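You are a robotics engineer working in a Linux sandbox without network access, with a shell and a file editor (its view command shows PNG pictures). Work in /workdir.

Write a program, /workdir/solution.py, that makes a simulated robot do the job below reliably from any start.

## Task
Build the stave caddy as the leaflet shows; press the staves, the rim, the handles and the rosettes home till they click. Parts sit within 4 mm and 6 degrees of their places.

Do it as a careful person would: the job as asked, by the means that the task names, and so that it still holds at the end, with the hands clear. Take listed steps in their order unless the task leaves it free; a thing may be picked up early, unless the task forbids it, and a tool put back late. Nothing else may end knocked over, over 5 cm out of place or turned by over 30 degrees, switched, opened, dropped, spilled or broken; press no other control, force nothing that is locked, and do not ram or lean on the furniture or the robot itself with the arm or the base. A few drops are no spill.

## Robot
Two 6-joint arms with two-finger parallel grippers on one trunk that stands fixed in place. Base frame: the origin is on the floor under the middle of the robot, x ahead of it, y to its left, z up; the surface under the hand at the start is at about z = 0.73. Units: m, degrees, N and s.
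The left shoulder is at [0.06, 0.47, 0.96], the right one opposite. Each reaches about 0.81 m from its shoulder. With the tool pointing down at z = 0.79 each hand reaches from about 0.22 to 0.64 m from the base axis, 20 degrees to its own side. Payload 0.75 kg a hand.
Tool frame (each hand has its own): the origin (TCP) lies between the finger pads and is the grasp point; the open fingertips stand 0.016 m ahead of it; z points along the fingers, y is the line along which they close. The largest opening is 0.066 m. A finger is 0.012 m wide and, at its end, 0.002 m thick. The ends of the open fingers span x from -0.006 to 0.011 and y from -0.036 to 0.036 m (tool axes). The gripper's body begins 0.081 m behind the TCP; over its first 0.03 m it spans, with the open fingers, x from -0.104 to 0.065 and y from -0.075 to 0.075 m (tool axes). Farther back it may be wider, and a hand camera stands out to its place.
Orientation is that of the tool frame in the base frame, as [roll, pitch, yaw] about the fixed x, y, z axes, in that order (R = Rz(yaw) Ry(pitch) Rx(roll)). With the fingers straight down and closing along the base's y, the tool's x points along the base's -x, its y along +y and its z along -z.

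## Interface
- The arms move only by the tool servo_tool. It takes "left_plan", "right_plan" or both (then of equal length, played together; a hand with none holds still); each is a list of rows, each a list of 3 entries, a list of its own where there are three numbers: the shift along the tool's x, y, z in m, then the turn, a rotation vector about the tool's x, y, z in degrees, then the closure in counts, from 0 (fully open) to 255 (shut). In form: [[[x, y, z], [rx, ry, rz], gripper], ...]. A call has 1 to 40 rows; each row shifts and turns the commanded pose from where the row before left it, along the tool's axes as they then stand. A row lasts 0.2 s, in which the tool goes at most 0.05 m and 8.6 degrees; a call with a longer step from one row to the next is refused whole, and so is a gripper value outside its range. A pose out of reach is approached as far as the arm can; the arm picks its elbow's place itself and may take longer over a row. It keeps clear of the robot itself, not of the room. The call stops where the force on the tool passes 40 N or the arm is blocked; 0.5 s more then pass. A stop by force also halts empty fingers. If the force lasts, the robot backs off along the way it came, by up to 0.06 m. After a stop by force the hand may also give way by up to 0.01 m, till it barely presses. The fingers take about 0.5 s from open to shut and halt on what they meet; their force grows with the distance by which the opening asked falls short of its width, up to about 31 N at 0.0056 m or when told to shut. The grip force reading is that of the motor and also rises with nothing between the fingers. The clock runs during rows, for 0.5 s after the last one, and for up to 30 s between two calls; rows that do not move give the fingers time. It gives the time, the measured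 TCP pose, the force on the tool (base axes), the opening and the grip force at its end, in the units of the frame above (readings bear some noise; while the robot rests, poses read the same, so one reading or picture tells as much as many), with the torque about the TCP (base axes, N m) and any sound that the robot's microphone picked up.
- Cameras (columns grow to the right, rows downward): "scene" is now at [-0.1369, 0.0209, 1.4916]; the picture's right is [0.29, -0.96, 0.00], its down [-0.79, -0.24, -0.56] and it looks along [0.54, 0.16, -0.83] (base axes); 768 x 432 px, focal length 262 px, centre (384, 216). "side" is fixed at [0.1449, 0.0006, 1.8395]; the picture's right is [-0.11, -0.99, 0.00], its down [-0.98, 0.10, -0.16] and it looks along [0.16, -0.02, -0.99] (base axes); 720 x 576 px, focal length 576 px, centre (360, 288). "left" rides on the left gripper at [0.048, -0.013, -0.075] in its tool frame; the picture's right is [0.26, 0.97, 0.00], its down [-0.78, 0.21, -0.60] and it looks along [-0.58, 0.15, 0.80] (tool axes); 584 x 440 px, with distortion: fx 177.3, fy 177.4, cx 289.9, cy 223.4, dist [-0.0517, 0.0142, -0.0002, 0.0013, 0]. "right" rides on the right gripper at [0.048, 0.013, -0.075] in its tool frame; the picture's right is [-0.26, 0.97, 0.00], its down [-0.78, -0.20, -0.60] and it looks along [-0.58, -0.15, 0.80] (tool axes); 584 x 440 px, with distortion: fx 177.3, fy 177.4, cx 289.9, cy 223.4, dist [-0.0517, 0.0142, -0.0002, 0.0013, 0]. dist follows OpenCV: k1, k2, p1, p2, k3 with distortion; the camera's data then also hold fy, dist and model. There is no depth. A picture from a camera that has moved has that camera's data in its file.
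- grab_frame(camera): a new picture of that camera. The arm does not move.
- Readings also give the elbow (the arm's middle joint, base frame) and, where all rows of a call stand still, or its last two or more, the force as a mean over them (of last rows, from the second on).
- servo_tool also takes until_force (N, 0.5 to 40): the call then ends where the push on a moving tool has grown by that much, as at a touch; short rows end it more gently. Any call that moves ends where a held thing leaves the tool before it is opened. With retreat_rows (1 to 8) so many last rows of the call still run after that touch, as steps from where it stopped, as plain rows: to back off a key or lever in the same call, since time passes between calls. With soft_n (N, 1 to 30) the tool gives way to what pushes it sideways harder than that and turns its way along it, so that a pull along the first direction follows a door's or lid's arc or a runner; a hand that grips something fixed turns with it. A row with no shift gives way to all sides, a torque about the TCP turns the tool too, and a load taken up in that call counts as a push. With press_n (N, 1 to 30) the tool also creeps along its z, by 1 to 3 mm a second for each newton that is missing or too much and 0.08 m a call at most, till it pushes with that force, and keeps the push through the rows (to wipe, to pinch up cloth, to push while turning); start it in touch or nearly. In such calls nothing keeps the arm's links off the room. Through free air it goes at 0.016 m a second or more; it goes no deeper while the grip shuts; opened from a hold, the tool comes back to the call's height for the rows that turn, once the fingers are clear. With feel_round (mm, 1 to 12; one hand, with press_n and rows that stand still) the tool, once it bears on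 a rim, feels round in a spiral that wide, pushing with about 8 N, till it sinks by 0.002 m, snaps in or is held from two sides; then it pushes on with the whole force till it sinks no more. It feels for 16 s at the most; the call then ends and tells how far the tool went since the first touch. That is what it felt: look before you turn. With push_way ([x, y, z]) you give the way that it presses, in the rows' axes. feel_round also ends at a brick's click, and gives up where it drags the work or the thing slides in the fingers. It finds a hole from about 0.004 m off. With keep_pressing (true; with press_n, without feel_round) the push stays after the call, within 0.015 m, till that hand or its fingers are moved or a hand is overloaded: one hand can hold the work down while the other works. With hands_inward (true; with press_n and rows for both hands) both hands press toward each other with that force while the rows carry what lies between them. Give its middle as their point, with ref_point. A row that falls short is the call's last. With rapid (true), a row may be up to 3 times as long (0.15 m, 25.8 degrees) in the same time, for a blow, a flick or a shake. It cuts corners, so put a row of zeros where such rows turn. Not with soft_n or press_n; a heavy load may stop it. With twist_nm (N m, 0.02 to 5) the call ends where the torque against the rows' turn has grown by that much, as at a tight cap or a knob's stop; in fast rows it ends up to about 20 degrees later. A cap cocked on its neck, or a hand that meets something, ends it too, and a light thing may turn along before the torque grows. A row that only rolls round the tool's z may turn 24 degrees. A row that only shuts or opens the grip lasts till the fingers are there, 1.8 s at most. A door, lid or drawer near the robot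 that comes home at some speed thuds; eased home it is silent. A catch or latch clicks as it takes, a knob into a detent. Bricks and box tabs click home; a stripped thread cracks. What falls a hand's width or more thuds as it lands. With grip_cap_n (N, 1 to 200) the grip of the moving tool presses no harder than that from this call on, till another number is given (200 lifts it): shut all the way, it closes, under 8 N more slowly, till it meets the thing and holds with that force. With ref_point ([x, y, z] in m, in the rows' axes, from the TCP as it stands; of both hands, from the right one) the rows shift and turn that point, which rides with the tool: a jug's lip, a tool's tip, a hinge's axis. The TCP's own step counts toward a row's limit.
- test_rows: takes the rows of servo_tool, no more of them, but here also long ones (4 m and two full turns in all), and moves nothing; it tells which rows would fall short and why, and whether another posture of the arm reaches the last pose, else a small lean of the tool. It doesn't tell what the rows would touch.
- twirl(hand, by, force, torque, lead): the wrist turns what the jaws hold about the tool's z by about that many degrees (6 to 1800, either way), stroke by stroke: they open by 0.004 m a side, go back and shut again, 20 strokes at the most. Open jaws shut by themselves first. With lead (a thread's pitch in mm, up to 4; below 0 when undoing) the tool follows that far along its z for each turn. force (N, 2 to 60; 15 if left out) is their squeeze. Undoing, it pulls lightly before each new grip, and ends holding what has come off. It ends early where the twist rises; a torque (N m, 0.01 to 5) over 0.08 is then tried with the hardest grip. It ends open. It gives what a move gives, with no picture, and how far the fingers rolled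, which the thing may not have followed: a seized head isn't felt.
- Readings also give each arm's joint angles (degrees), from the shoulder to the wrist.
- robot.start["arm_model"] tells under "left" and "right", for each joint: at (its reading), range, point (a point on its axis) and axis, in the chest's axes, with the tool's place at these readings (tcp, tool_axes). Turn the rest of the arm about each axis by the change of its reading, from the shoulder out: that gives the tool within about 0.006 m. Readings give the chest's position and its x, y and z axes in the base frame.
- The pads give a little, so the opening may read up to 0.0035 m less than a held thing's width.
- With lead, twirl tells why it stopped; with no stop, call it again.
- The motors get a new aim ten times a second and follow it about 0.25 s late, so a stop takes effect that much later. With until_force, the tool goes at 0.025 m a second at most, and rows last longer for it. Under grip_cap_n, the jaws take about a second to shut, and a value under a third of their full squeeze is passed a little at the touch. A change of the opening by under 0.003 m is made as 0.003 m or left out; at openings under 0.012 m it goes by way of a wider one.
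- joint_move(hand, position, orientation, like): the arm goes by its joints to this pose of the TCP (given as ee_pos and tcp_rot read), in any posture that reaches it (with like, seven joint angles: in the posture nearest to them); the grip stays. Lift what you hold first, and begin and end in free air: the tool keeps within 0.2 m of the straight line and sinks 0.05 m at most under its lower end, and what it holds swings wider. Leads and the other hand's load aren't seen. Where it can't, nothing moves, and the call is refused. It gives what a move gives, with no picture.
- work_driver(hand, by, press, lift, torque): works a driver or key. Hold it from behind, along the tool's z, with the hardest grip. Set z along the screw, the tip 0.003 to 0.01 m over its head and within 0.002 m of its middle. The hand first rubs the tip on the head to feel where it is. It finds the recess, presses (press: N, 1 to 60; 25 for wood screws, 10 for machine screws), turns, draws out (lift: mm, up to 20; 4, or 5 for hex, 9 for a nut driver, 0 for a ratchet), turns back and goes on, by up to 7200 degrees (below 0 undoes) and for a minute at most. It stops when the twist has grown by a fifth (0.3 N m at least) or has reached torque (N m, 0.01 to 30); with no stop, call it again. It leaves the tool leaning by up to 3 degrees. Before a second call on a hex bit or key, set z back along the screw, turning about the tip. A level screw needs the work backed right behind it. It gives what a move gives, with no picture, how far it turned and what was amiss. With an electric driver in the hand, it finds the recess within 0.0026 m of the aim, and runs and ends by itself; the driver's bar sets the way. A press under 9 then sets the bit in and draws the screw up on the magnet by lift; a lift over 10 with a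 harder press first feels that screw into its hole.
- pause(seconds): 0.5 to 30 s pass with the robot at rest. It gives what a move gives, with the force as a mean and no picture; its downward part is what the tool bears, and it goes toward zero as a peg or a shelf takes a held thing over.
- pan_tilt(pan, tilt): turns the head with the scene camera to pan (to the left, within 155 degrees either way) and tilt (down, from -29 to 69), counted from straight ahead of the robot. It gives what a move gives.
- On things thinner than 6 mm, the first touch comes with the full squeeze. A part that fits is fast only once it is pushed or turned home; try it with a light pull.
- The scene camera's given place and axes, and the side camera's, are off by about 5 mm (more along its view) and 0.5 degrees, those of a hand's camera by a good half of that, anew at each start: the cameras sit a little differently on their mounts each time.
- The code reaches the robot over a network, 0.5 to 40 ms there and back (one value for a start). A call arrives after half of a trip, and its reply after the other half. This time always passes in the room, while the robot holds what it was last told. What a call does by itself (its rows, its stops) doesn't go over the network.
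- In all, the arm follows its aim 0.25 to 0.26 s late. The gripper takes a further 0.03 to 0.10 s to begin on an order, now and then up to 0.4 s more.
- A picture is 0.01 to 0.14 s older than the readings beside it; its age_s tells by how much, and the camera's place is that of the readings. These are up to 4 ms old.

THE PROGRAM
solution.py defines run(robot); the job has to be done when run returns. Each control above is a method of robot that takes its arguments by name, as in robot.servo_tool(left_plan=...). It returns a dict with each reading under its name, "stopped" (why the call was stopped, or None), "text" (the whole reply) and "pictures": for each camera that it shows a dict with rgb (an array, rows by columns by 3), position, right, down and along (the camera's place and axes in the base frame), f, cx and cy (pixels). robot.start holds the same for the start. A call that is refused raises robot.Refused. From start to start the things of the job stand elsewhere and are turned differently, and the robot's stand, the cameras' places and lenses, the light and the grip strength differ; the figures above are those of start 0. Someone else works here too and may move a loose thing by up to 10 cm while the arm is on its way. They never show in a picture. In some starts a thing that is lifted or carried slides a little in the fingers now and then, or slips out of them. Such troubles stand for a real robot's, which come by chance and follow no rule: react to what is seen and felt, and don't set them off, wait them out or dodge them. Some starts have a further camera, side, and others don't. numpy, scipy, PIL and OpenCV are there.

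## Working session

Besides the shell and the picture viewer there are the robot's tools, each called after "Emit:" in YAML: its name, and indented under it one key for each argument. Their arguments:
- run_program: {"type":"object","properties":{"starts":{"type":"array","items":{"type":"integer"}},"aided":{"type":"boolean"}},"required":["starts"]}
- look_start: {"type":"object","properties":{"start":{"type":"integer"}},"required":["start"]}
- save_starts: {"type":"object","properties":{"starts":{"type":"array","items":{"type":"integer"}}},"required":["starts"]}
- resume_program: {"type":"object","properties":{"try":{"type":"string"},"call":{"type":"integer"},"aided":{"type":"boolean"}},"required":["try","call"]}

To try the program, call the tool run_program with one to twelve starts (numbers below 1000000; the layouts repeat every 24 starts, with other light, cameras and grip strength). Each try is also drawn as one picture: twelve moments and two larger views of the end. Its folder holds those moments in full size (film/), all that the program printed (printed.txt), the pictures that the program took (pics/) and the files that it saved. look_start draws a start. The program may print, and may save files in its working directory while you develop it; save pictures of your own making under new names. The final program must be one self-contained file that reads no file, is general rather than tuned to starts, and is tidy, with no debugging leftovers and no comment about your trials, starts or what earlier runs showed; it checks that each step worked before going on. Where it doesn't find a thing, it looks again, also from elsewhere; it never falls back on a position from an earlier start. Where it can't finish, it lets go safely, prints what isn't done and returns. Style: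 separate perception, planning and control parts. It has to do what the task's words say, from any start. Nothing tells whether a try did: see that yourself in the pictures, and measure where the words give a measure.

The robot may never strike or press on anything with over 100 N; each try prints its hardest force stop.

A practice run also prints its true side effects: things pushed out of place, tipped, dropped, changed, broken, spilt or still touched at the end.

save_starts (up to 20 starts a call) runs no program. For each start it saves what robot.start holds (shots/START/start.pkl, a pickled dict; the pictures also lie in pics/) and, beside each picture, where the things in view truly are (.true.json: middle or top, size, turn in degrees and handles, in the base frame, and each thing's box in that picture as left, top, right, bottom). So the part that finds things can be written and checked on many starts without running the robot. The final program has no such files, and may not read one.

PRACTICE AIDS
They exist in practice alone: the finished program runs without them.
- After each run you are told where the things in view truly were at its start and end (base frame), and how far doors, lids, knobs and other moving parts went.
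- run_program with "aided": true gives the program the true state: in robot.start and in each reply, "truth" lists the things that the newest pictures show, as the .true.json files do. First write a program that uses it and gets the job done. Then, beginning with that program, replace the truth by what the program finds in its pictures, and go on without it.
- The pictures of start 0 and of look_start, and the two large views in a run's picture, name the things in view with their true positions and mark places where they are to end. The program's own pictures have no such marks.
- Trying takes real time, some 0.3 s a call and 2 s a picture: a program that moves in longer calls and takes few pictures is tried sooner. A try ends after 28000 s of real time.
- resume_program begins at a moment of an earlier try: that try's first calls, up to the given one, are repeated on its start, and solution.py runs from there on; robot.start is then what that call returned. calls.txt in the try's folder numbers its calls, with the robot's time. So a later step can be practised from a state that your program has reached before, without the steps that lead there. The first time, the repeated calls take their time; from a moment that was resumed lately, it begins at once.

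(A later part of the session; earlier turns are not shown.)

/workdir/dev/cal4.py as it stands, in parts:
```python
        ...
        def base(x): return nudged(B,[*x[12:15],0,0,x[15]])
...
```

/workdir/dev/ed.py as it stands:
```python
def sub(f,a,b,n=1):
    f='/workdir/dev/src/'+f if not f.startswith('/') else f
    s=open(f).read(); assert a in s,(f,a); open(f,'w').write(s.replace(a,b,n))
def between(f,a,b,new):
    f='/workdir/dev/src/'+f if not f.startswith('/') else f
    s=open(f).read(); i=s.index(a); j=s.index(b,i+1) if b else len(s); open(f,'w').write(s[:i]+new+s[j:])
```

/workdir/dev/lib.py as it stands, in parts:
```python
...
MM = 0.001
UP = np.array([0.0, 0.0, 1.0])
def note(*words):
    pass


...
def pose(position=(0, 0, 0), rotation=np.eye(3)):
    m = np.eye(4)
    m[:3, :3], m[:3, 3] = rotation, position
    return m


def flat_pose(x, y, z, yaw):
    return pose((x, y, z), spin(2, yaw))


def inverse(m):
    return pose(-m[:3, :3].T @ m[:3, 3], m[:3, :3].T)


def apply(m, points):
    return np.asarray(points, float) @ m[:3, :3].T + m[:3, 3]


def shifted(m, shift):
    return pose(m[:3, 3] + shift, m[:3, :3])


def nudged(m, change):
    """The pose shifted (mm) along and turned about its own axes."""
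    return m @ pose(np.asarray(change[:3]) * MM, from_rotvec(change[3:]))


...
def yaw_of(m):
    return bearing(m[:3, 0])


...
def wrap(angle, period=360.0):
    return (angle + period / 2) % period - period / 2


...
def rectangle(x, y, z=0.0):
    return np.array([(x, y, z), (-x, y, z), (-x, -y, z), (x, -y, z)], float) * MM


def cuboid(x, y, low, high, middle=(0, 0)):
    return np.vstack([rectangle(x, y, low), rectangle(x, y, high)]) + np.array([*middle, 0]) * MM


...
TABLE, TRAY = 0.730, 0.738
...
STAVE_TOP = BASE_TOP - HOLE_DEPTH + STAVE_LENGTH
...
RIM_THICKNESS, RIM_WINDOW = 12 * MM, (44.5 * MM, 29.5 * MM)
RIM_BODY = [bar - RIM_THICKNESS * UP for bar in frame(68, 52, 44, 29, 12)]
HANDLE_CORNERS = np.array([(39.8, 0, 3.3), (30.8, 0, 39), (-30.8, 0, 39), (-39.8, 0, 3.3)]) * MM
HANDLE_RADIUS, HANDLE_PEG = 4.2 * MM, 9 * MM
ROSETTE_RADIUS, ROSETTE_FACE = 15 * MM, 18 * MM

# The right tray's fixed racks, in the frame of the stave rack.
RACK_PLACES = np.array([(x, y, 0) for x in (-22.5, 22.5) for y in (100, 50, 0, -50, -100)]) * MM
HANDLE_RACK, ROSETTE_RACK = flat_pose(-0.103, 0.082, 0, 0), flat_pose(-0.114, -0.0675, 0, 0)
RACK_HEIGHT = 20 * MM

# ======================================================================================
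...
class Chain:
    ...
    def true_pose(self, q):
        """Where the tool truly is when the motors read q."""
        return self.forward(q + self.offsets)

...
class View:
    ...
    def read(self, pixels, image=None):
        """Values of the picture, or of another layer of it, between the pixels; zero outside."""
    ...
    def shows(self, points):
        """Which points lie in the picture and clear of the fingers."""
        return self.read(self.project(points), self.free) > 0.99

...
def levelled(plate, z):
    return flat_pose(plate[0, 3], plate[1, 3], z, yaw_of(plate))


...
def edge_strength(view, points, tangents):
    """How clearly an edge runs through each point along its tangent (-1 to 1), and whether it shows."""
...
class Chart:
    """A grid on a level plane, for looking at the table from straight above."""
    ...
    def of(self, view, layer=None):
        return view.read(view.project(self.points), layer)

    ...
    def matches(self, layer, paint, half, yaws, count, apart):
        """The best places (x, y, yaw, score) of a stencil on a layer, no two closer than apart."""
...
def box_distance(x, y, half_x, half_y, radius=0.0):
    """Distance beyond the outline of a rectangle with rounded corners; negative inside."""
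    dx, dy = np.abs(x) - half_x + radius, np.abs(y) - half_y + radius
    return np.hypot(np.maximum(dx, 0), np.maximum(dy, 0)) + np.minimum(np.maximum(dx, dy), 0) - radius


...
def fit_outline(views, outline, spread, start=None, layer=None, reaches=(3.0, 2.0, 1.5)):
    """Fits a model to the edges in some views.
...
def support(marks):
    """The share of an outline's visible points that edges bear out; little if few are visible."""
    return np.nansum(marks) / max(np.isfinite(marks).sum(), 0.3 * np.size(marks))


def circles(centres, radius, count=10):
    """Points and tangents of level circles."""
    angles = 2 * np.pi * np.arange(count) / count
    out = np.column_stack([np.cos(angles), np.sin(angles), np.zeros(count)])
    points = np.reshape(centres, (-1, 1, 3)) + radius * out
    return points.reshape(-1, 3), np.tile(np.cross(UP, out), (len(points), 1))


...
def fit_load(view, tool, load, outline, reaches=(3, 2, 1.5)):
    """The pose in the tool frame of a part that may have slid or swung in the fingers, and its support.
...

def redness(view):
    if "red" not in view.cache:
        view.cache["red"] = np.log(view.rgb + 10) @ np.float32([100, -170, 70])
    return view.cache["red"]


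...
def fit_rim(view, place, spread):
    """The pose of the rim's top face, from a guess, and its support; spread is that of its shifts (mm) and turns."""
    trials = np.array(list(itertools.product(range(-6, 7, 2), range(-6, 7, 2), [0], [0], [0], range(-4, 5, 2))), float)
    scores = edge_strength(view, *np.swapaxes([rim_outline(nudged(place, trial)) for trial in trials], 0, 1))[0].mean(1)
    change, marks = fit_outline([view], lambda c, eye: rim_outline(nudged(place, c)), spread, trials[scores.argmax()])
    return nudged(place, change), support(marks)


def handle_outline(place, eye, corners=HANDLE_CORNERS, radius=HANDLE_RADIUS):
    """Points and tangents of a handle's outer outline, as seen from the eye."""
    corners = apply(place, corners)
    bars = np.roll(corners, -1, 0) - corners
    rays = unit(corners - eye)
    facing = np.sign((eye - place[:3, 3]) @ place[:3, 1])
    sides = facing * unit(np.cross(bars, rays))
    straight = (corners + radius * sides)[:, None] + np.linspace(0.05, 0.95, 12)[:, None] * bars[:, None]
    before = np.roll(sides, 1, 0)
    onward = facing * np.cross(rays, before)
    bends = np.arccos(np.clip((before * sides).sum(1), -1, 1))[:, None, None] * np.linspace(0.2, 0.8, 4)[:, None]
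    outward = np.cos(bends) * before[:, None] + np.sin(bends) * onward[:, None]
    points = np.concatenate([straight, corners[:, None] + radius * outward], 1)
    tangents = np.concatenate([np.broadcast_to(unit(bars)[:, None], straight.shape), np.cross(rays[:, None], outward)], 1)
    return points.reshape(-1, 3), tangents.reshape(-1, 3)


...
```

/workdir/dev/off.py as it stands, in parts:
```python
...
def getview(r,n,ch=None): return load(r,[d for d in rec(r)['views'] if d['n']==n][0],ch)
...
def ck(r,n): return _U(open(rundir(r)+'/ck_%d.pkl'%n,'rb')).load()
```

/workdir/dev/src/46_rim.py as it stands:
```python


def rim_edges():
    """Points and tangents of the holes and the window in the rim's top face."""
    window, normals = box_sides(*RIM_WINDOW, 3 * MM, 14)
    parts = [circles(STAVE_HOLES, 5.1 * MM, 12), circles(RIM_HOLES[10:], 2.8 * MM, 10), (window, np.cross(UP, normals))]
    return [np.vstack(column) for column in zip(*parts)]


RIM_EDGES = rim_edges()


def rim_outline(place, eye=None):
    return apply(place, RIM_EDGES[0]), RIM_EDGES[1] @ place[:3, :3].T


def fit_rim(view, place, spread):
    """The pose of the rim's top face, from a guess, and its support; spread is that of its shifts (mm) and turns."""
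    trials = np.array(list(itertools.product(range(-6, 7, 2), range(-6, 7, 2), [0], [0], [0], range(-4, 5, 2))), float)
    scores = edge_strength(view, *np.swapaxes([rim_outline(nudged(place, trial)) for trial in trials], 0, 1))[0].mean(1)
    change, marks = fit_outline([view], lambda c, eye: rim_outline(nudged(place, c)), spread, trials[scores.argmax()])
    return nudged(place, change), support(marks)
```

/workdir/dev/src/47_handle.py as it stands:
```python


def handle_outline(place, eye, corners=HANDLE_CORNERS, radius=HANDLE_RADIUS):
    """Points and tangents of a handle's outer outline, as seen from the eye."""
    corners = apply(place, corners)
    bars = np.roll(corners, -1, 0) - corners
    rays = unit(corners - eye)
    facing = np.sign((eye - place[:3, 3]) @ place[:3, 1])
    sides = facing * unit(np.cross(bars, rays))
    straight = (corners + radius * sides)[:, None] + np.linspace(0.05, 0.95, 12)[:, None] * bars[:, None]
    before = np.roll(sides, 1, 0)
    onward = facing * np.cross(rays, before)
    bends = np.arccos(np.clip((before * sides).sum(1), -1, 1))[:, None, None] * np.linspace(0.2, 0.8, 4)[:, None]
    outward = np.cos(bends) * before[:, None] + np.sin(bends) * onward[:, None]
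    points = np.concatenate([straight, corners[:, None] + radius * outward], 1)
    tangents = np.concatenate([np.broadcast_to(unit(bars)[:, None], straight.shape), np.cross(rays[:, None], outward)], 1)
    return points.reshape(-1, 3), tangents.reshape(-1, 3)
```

View /workdir/v/a.png

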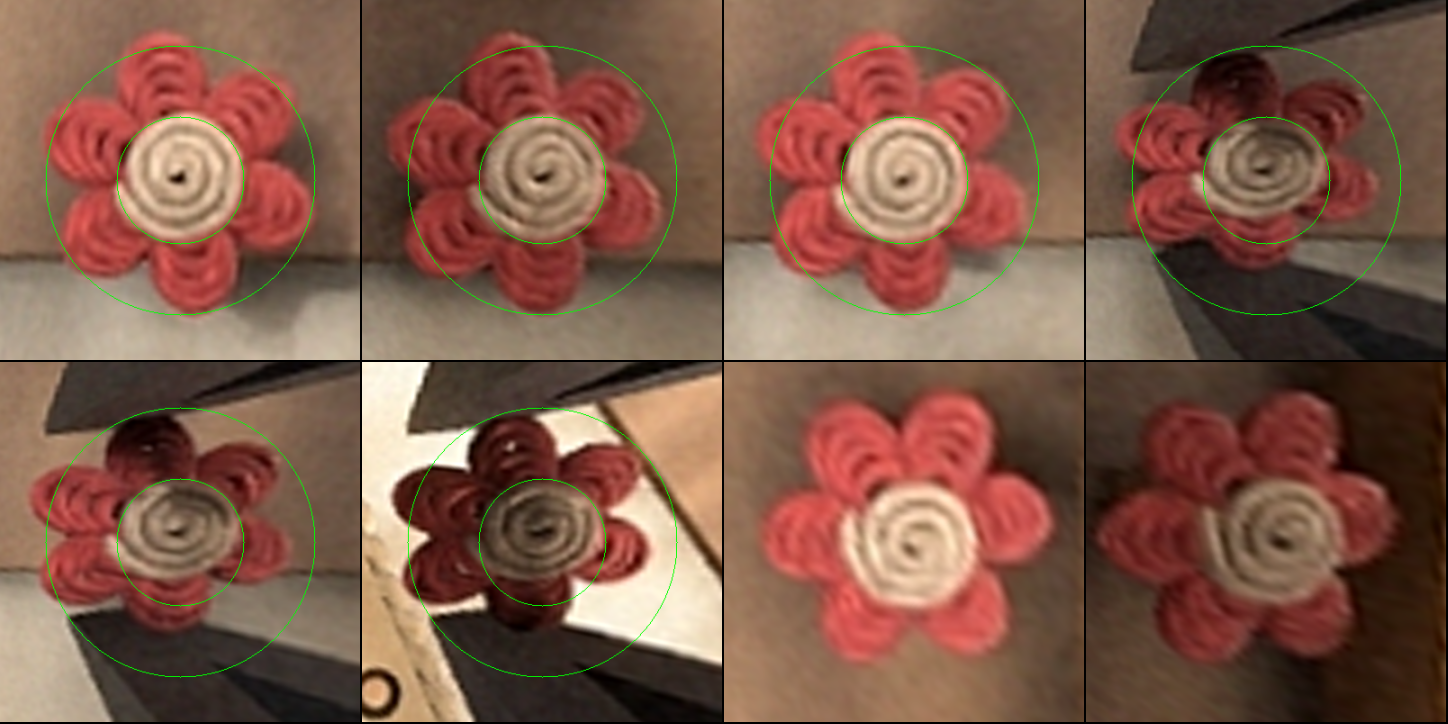

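```bash
cd /workdir/dev; python - <<'E'
from ed import *
between('05_kit.py','HANDLE_CORNERS','\n# The right tray','''HANDLE_CORNERS = np.array([(39.8, 0, 3.3), (30.8, 0, 39), (-30.8, 0, 39), (-39.8, 0, 3.3)]) * MM
HANDLE_RADIUS, HANDLE_PEG, HANDLE_TOP = 4.2 * MM, 9 * MM, 43 * MM
HANDLE_BODY = np.vstack([rectangle(46, 6, -2), rectangle(36, 6, 45)])
HANDLE_SEATS = [flat_pose(x * MM, 0, 0, 90) for x in (54, -54)]
# A rosette's heights are counted from the end of its pin.
ROSETTE_RADIUS, ROSETTE_PIN, ROSETTE_FACE = 15 * MM, 10 * MM, 18 * MM
HEART_RADIUS, HEART_TOP = 7.1 * MM, 22 * MM
ROSETTE_BODY = cuboid(16, 16, 10, 23)
''')
sub('05_kit.py','RACK_HEIGHT = 20 * MM','''HANDLE_SLOTS = [HANDLE_RACK @ flat_pose(0, y * MM, 12 * MM, 0) for y in (28, -28)]
RACK_HEIGHT = 20 * MM''')
sub('47_handle.py','def handle_outline(place, eye, corners=HANDLE_CORNERS, radius=HANDLE_RADIUS):','def handle_outline(place, eye):')
sub('47_handle.py','apply(place, corners)','apply(place, HANDLE_CORNERS)')
sub('47_handle.py','+ radius * sides','+ HANDLE_RADIUS * sides')
sub('47_handle.py','+ radius * outward','+ HANDLE_RADIUS * outward')
s=open('src/43_pad.py').read(); i=s.index('def redness'); open('src/43_pad.py','w').write(s[:i].rstrip()+'\n')
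open('src/47_handle.py','a').write('''

def fit_handle(views, place, spread):
    """The pose of a handle's underside, from a guess, and its support; spread is that of its shifts (mm) and turns."""
    trials = np.array(list(itertools.product(range(-4, 5, 2), range(-4, 5, 2), [0], [0], [0], [0])), float)
    scores = [sum(edge_strength(view, *handle_outline(nudged(place, trial), view.eye))[0].mean() for view in views)
              for trial in trials]
    change, marks = fit_outline(views, lambda c, eye: handle_outline(nudged(place, c), eye), spread, trials[np.argmax(scores)])
    return nudged(place, change), support(marks)


def redness(view):
    if "red" not in view.cache:
        view.cache["red"] = np.log(view.rgb + 10) @ np.float32([100, -170, 70])
    return view.cache["red"]


def heart_outline(place):
    points, tangents = circles(HEART_TOP * UP, HEART_RADIUS, 24)
    return apply(place, points), tangents @ place[:3, :3].T


def fit_rosette(views, place, spread):
    """The pose of an upright rosette, from a guess, and the support for its heart; spread is that of its shifts (mm)."""
    shift, marks = fit_outline(views, lambda shift, eye: heart_outline(shifted(place, shift * MM)), spread,
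                               layer=redness, reaches=(4, 3, 2))
    return shifted(place, shift * MM), support(marks)


def find_rosettes(view, middle, half, z):
    """Poses at which the view seems to show rosettes whose pins end at height z."""
    chart = Chart(middle, half, z + ROSETTE_FACE, 1.5 * MM)
    layer = view.shows(chart.points) * np.clip(chart.of(view, redness(view)), 0, 70)

    def paint(x, y):
        r = np.hypot(x, y) / ROSETTE_RADIUS
        petals, heart, around = (r > 0.5) & (r < 0.85), r < 0.25, (r > 1.2) & (r < 1.6)
        return petals / petals.sum() - 0.4 * heart / heart.sum() - 0.6 * around / around.sum()

    guesses = [pose((x, y, z)) for x, y, _, score in chart.matches(layer, paint, 0.025, [0], 4, 0.025) if score > 25]
    return [place for place, backing in (fit_rosette([view], guess, (3, 3, 0.1)) for guess in guesses) if backing > 0.45]


def sight_held_rosette(view, tool, load):
    """The pose in the tool frame of the rosette that the fingers squash, and the fit's support."""
    def outline(change, eye):
        slid = nudged(tool, (change[0], change[1], 0, 0, 0, 0))
        return heart_outline(slid @ np.diag([1, 0.78 + change[2] / 100, 1, 1]) @ load)

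    view = copy.copy(view)
    view.free = np.ones_like(view.free)
    trials = np.array([(x, 0, 0) for x in range(-8, 9)], float)
    scores = [edge_strength(view, *outline(trial, view.eye))[0].mean() for trial in trials]
    fits = [fit_outline([view], outline, (4, 1, 10), start, redness, (4, 3, 2)) for start in (np.zeros(3), trials[np.argmax(scores)])]
    change, marks = max(fits, key=lambda fit: support(fit[1]))
    note("held rosette", change, [support(f[1]) for f in fits])
    return shifted(load, np.array([change[0], 0, 0]) * MM), support(marks)
''')
open('src/46_rim.py','a').write('''

def rim_guesses(view, middle, half, z):
    """Poses of light frames about a darker window, as large as the rim's."""
    chart = Chart(middle, half, z, 2 * MM)
    shown = view.shows(chart.points)
    if not shown.any():
        return []
    layer = np.log(chart.of(view)[..., 0] + 25)
    layer = shown * (layer - np.median(layer[shown]))

    def paint(x, y):
        beyond = box_distance(x, y, *RIM_WINDOW)
        bars, window = (beyond > MM) & (beyond < 18 * MM), (beyond < -MM) & (beyond > -14 * MM)
        return bars / bars.sum() - window / window.sum()

    return [flat_pose(x, y, z, yaw) for x, y, yaw, _ in chart.matches(layer, paint, 0.08, np.arange(0, 180, 4), 3, 0.04)]
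''')
E
./build.sh; cat > r2.py <<'E'
from off import *
j=ck('037_start5',717); base=levelled(j.places['base'],STAVE_TOP); rack=j.places['rack']
import lib; lib.note=lambda *a: print('   ',*a)
for r,n in (('037',707),('037',716),('038',758),('038',774),('038',760),('037',689),('037',695)):
    v=getview(r,n); t=time.time()
    G=rim_guesses(v,base[:2,3],0.2,STAVE_TOP)
    print(n,[((g-base)[:2,3]*1000,round(wrap(yaw_of(g)-yaw_of(base),180)),round(fit_rim(v,g,(5,5,2,.3,.3,3))[1],2)) for g in G],round(time.time()-t,1))
for n in (689,691,693,695,698):
    v=getview('037',n)
    for s in HANDLE_SLOTS:
        H,b=fit_handle([v],rack@s,(3,3,1,1,0.3,1)); print(n,apply(inverse(rack@s),H[:3,3])*1000,round(b,2))
    print('ros',[p[:3,3]*1000 for p in find_rosettes(v,apply(rack,(-0.12,0,0)),0.24,TRAY)])
v=getview('038',760)
for s in HANDLE_SLOTS:
    H,b=fit_handle([v],rack@s,(3,3,1,1,0.3,1)); print(760,apply(inverse(rack@s),H[:3,3])*1000,round(b,2))
load=j.right.load@pose((0,0,0.002))
for n in (703,705,707,716):
    v=getview('037',n); v.free[:]=1; T=v.chain.true_pose(v.joints)
    L,b=fit_load(v,T,load,handle_outline); print(n,b)
v=getview('038',766); R=find_rosettes(v,(0.47,-0.42),0.05,TRAY)[0]
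v=getview('038',770); load=inverse(v.chain.true_pose(v.joints))@R; print(load[:3,3]*1000); load[1,3]=0
for n in (770,772,774):
    v=getview('038',n); print(sight_held_rosette(v,v.chain.true_pose(v.joints),load)[1])
E
python r2.py
```

```text
707 [(array([ 0., -2.]), 0, np.float64(0.99)), (array([-152.,  104.]), -64, np.float64(0.12)), (array([-52., -12.]), 72, np.float64(0.21))] 0.5
716 [(array([  0., -12.]), -16, np.float64(0.3)), (array([-6., 28.]), -60, np.float64(0.31)), (array([-40.,   2.]), 8, np.float64(0.28))] 0.4
758 [(array([-2., -2.]), 0, np.float64(0.89)), (array([-62.,  14.]), -4, np.float64(0.25)), (array([-96.,  36.]), -80, np.float64(0.19))] 0.4
774 [(array([-2.,  0.]), 0, np.float64(0.85)), (array([-104.,   44.]), -80, np.float64(0.18)), (array([-106.,    4.]), -80, np.float64(0.23))] 0.4
760 [(array([ 64., -70.]), -56, np.float64(0.21)), (array([  78., -108.]), -60, np.float64(0.17)), (array([  26., -110.]), 48, np.float64(0.36))] 0.4
689 [(array([ 58., -86.]), 20, np.float64(0.19)), (array([ 180., -176.]), -80, np.float64(0.21)), (array([ 120., -172.]), 12, np.float64(0.28))] 0.3
695 [(array([  68., -108.]), -80, np.float64(0.25)), (array([  26., -112.]), -76, np.float64(0.25)), (array([  74., -154.]), -64, np.float64(0.19))] 0.3
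689 [-0.56  2.47 -0.7 ] 0.76
689 [-0.29 -0.4   0.94] 0.79
ros [array([ 538.65, -263.25,  738.01])]
691 [-0.15  1.07  1.16] 0.71
691 [-1.03  1.8   1.51] 0.71
ros []
693 [-1.35 -0.31  3.22] 0.74
693 [ 1.94 -0.3  -0.76] 0.88
ros [array([ 464.44, -415.78,  738.01])]
695 [ 2.06  4.24 -0.83] 0.56
695 [0.84 1.25 0.05] 0.75
ros [array([ 538.82, -263.76,  738.01])]
698 [0.57 0.45 1.03] 0.65
698 [ 0.99 -2.42 -0.95] 0.78
ros [array([ 464.4 , -414.57,  738.  ])]
760 [-1.11 -4.85  4.67] 0.56
760 [-0.11  1.38  1.56] 0.83
    load [ 0.46 -0.6  -0.2   0.48 -1.85  0.19] [np.float64(0.7899050712585449), np.float64(0.6686851382255554)]
703 0.7899050712585449
    load [-0.04 -0.5  -0.49  0.51 -0.    0.55] [np.float64(0.7687399387359619), np.float64(0.7616119384765625)]
705 0.7687399387359619
    load [-0.18 -0.24 -1.55  0.65  3.51  0.76] [np.float64(0.6966876983642578), np.float64(0.652214527130127)]
707 0.6966876983642578
    load [-0.85 -0.45 -1.    0.62  3.    0.69] [np.float64(0.7637717723846436), np.float64(0.5425165295600891)]
716 0.7637717723846436
[ 0.23 -1.91 25.69]
    held rosette [ 0.05 -0.56  1.38] [np.float64(0.7916666666666666), np.float64(0.7916666666666666)]
0.7916666666666666
    held rosette [ 0.17 -0.52  2.22] [np.float64(0.75), np.float64(0.75)]
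0.75
    held rosette [ 0.21 -0.53  0.93] [np.float64(0.7916666666666666), np.float64(0.7916666666666666)]
0.7916666666666666
```

```bash
cd /workdir/runs; for d in 035_start*; do echo $d; grep -h "\] held \[" $d/log.txt | awk '{ $1="";$2=""; printf "%s |", $0} END{print ""}' | tr -s ' ' | cut -c1-420; done; grep -h "held band" 03[0-5]*/log.txt | cut -c1-90 | head -20
```

```text
035_start10

035_start11
 [1.48 0.14 0.84] 1.71 0.767 | [-0.62 2.9 -1.09] 1.127 0.711 | [ 0.64 2.28 -3.96] 1.162 0.868 | [ 0.17 1.9 -3.06] 0.726 0.807 | [-2.61 -4.61 -0.28] 3.079 0.714 | [-0.23 1.46 -1.69] 0.105 0.833 | [ 0.98 -0.08 -1.47] 0.211 0.78 | [ 0.23 0.27 -1.25] 0.616 0.806 | [ 1.13 1.72 -2.35] 0.401 0.837 | [ 0.44 2.76 -1.01] 1.091 0.781 |
035_start5
 [ 2.17 2.11 -0.84] 1.013 0.872 | [ 0.58 2.72 -0.76] 1.033 0.867 | [ 0.42 1.71 -0.67] 0.664 0.761 | [ 0.8 1.04 -0.96] 0.148 0.853 | [-2.3 -3. -0.92] 2.364 0.835 | [ 1.36 0.02 -0.02] 0.333 0.903 | [ 0.72 -0.27 -0.78] 1.41 0.856 | [-0.88 0.66 0.1 ] 0.14 0.746 | [ 0.44 0.88 -0.64] 0.564 0.878 | [0.94 0.18 0.01] 0.272 0.794 | [ 0.65 2.42 -1.03] 0.93 0.822 |
035_start6
 [ 2.31 2.16 -0.58] 2.02 0.614 | [-0.05 2.39 -1.07] 1.202 0.615 | [ 1.32 2.89 -0.88] 2.274 0.617 | [ 1.04 1.44 -0.84] 0.423 0.663 | [ 1.73 2.2 -1.17] 1.11 0.696 | [ 0.98 2.63 -1.91] 0.644 0.647 | [ 1.28 0.86 -1.02] 0.936 0.642 |
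035_start7
 [ 1.04 1.02 -1.57] 0.745 0.757 | [ 0.12 0.72 -1.2 ] 0.203 0.782 | [-0.03 1.18 -0.06] 0.511 0.755 | [ 0.47 2.54 -0.93] 1.075 0.738 | [ 0.76 1.27 -0.02] 0.672 0.576 | [ 0.9 0.59 -1.13] 0.439 0.717 | [ 1.04 1.79 -1.52] 0.627 0.694 | [ 0.71 1.12 -0.63] 0.712 0.738 | [ 1.3 2.71 -1.27] 0.758 0.675 |
035_start8
 [ 1.62 2.47 -2.81] 0.584 0.775 | [ 1.75 1.72 -4.2 ] 1.411 0.829 | [ 2.3 2.52 -2.34] 0.366 0.742 | [-2.66 11.32 0.17] 4.853 0.457 | [-2.93 10.73 1.33] 5.042 0.457 | [-2.4 10.53 1.71] 5.586 0.49 |
[466] held band [ 0.77  1.42 -2.46  2.39  0.08] [0.8  0.65]
[497] held band [-0.03  1.25 -1.1   1.88  0.24] [0.65 0.64]
[541] held band [5.53 0.34 9.68 4.75 0.03] [0.64 0.68]
[547] held band [ 0.53  0.31  1.32  2.1  -0.  ] [0.87 0.87]
[576] held band [ 0.61  0.13 -1.07 -0.63 -0.43] [0.8  0.79]
[612] held band [ 0.74 -0.84  4.34 -3.65 -0.27] [0.72 0.64]
[655] held band [-1.21  0.62  2.48  1.34  0.39] [0.77 0.61]
[529] held band [ 0.46  0.48 -4.46  3.22 -0.05] [0.7  0.77]
[576] held band [ 9.45  0.33  6.25 -6.68 -0.43] [0.32 0.38]
[504] held band [-0.37  0.01 -0.05  3.26  0.04] [0.84 0.84]
[556] held band [-0.49 -1.68  1.77 -0.11  0.99] [0.69 0.67]
[587] held band [ 0.01 -1.12  2.25 -1.04  0.47] [0.7  0.69]
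[617] held band [-0.01  0.17  0.36  2.32  0.12] [0.75 0.79]
```

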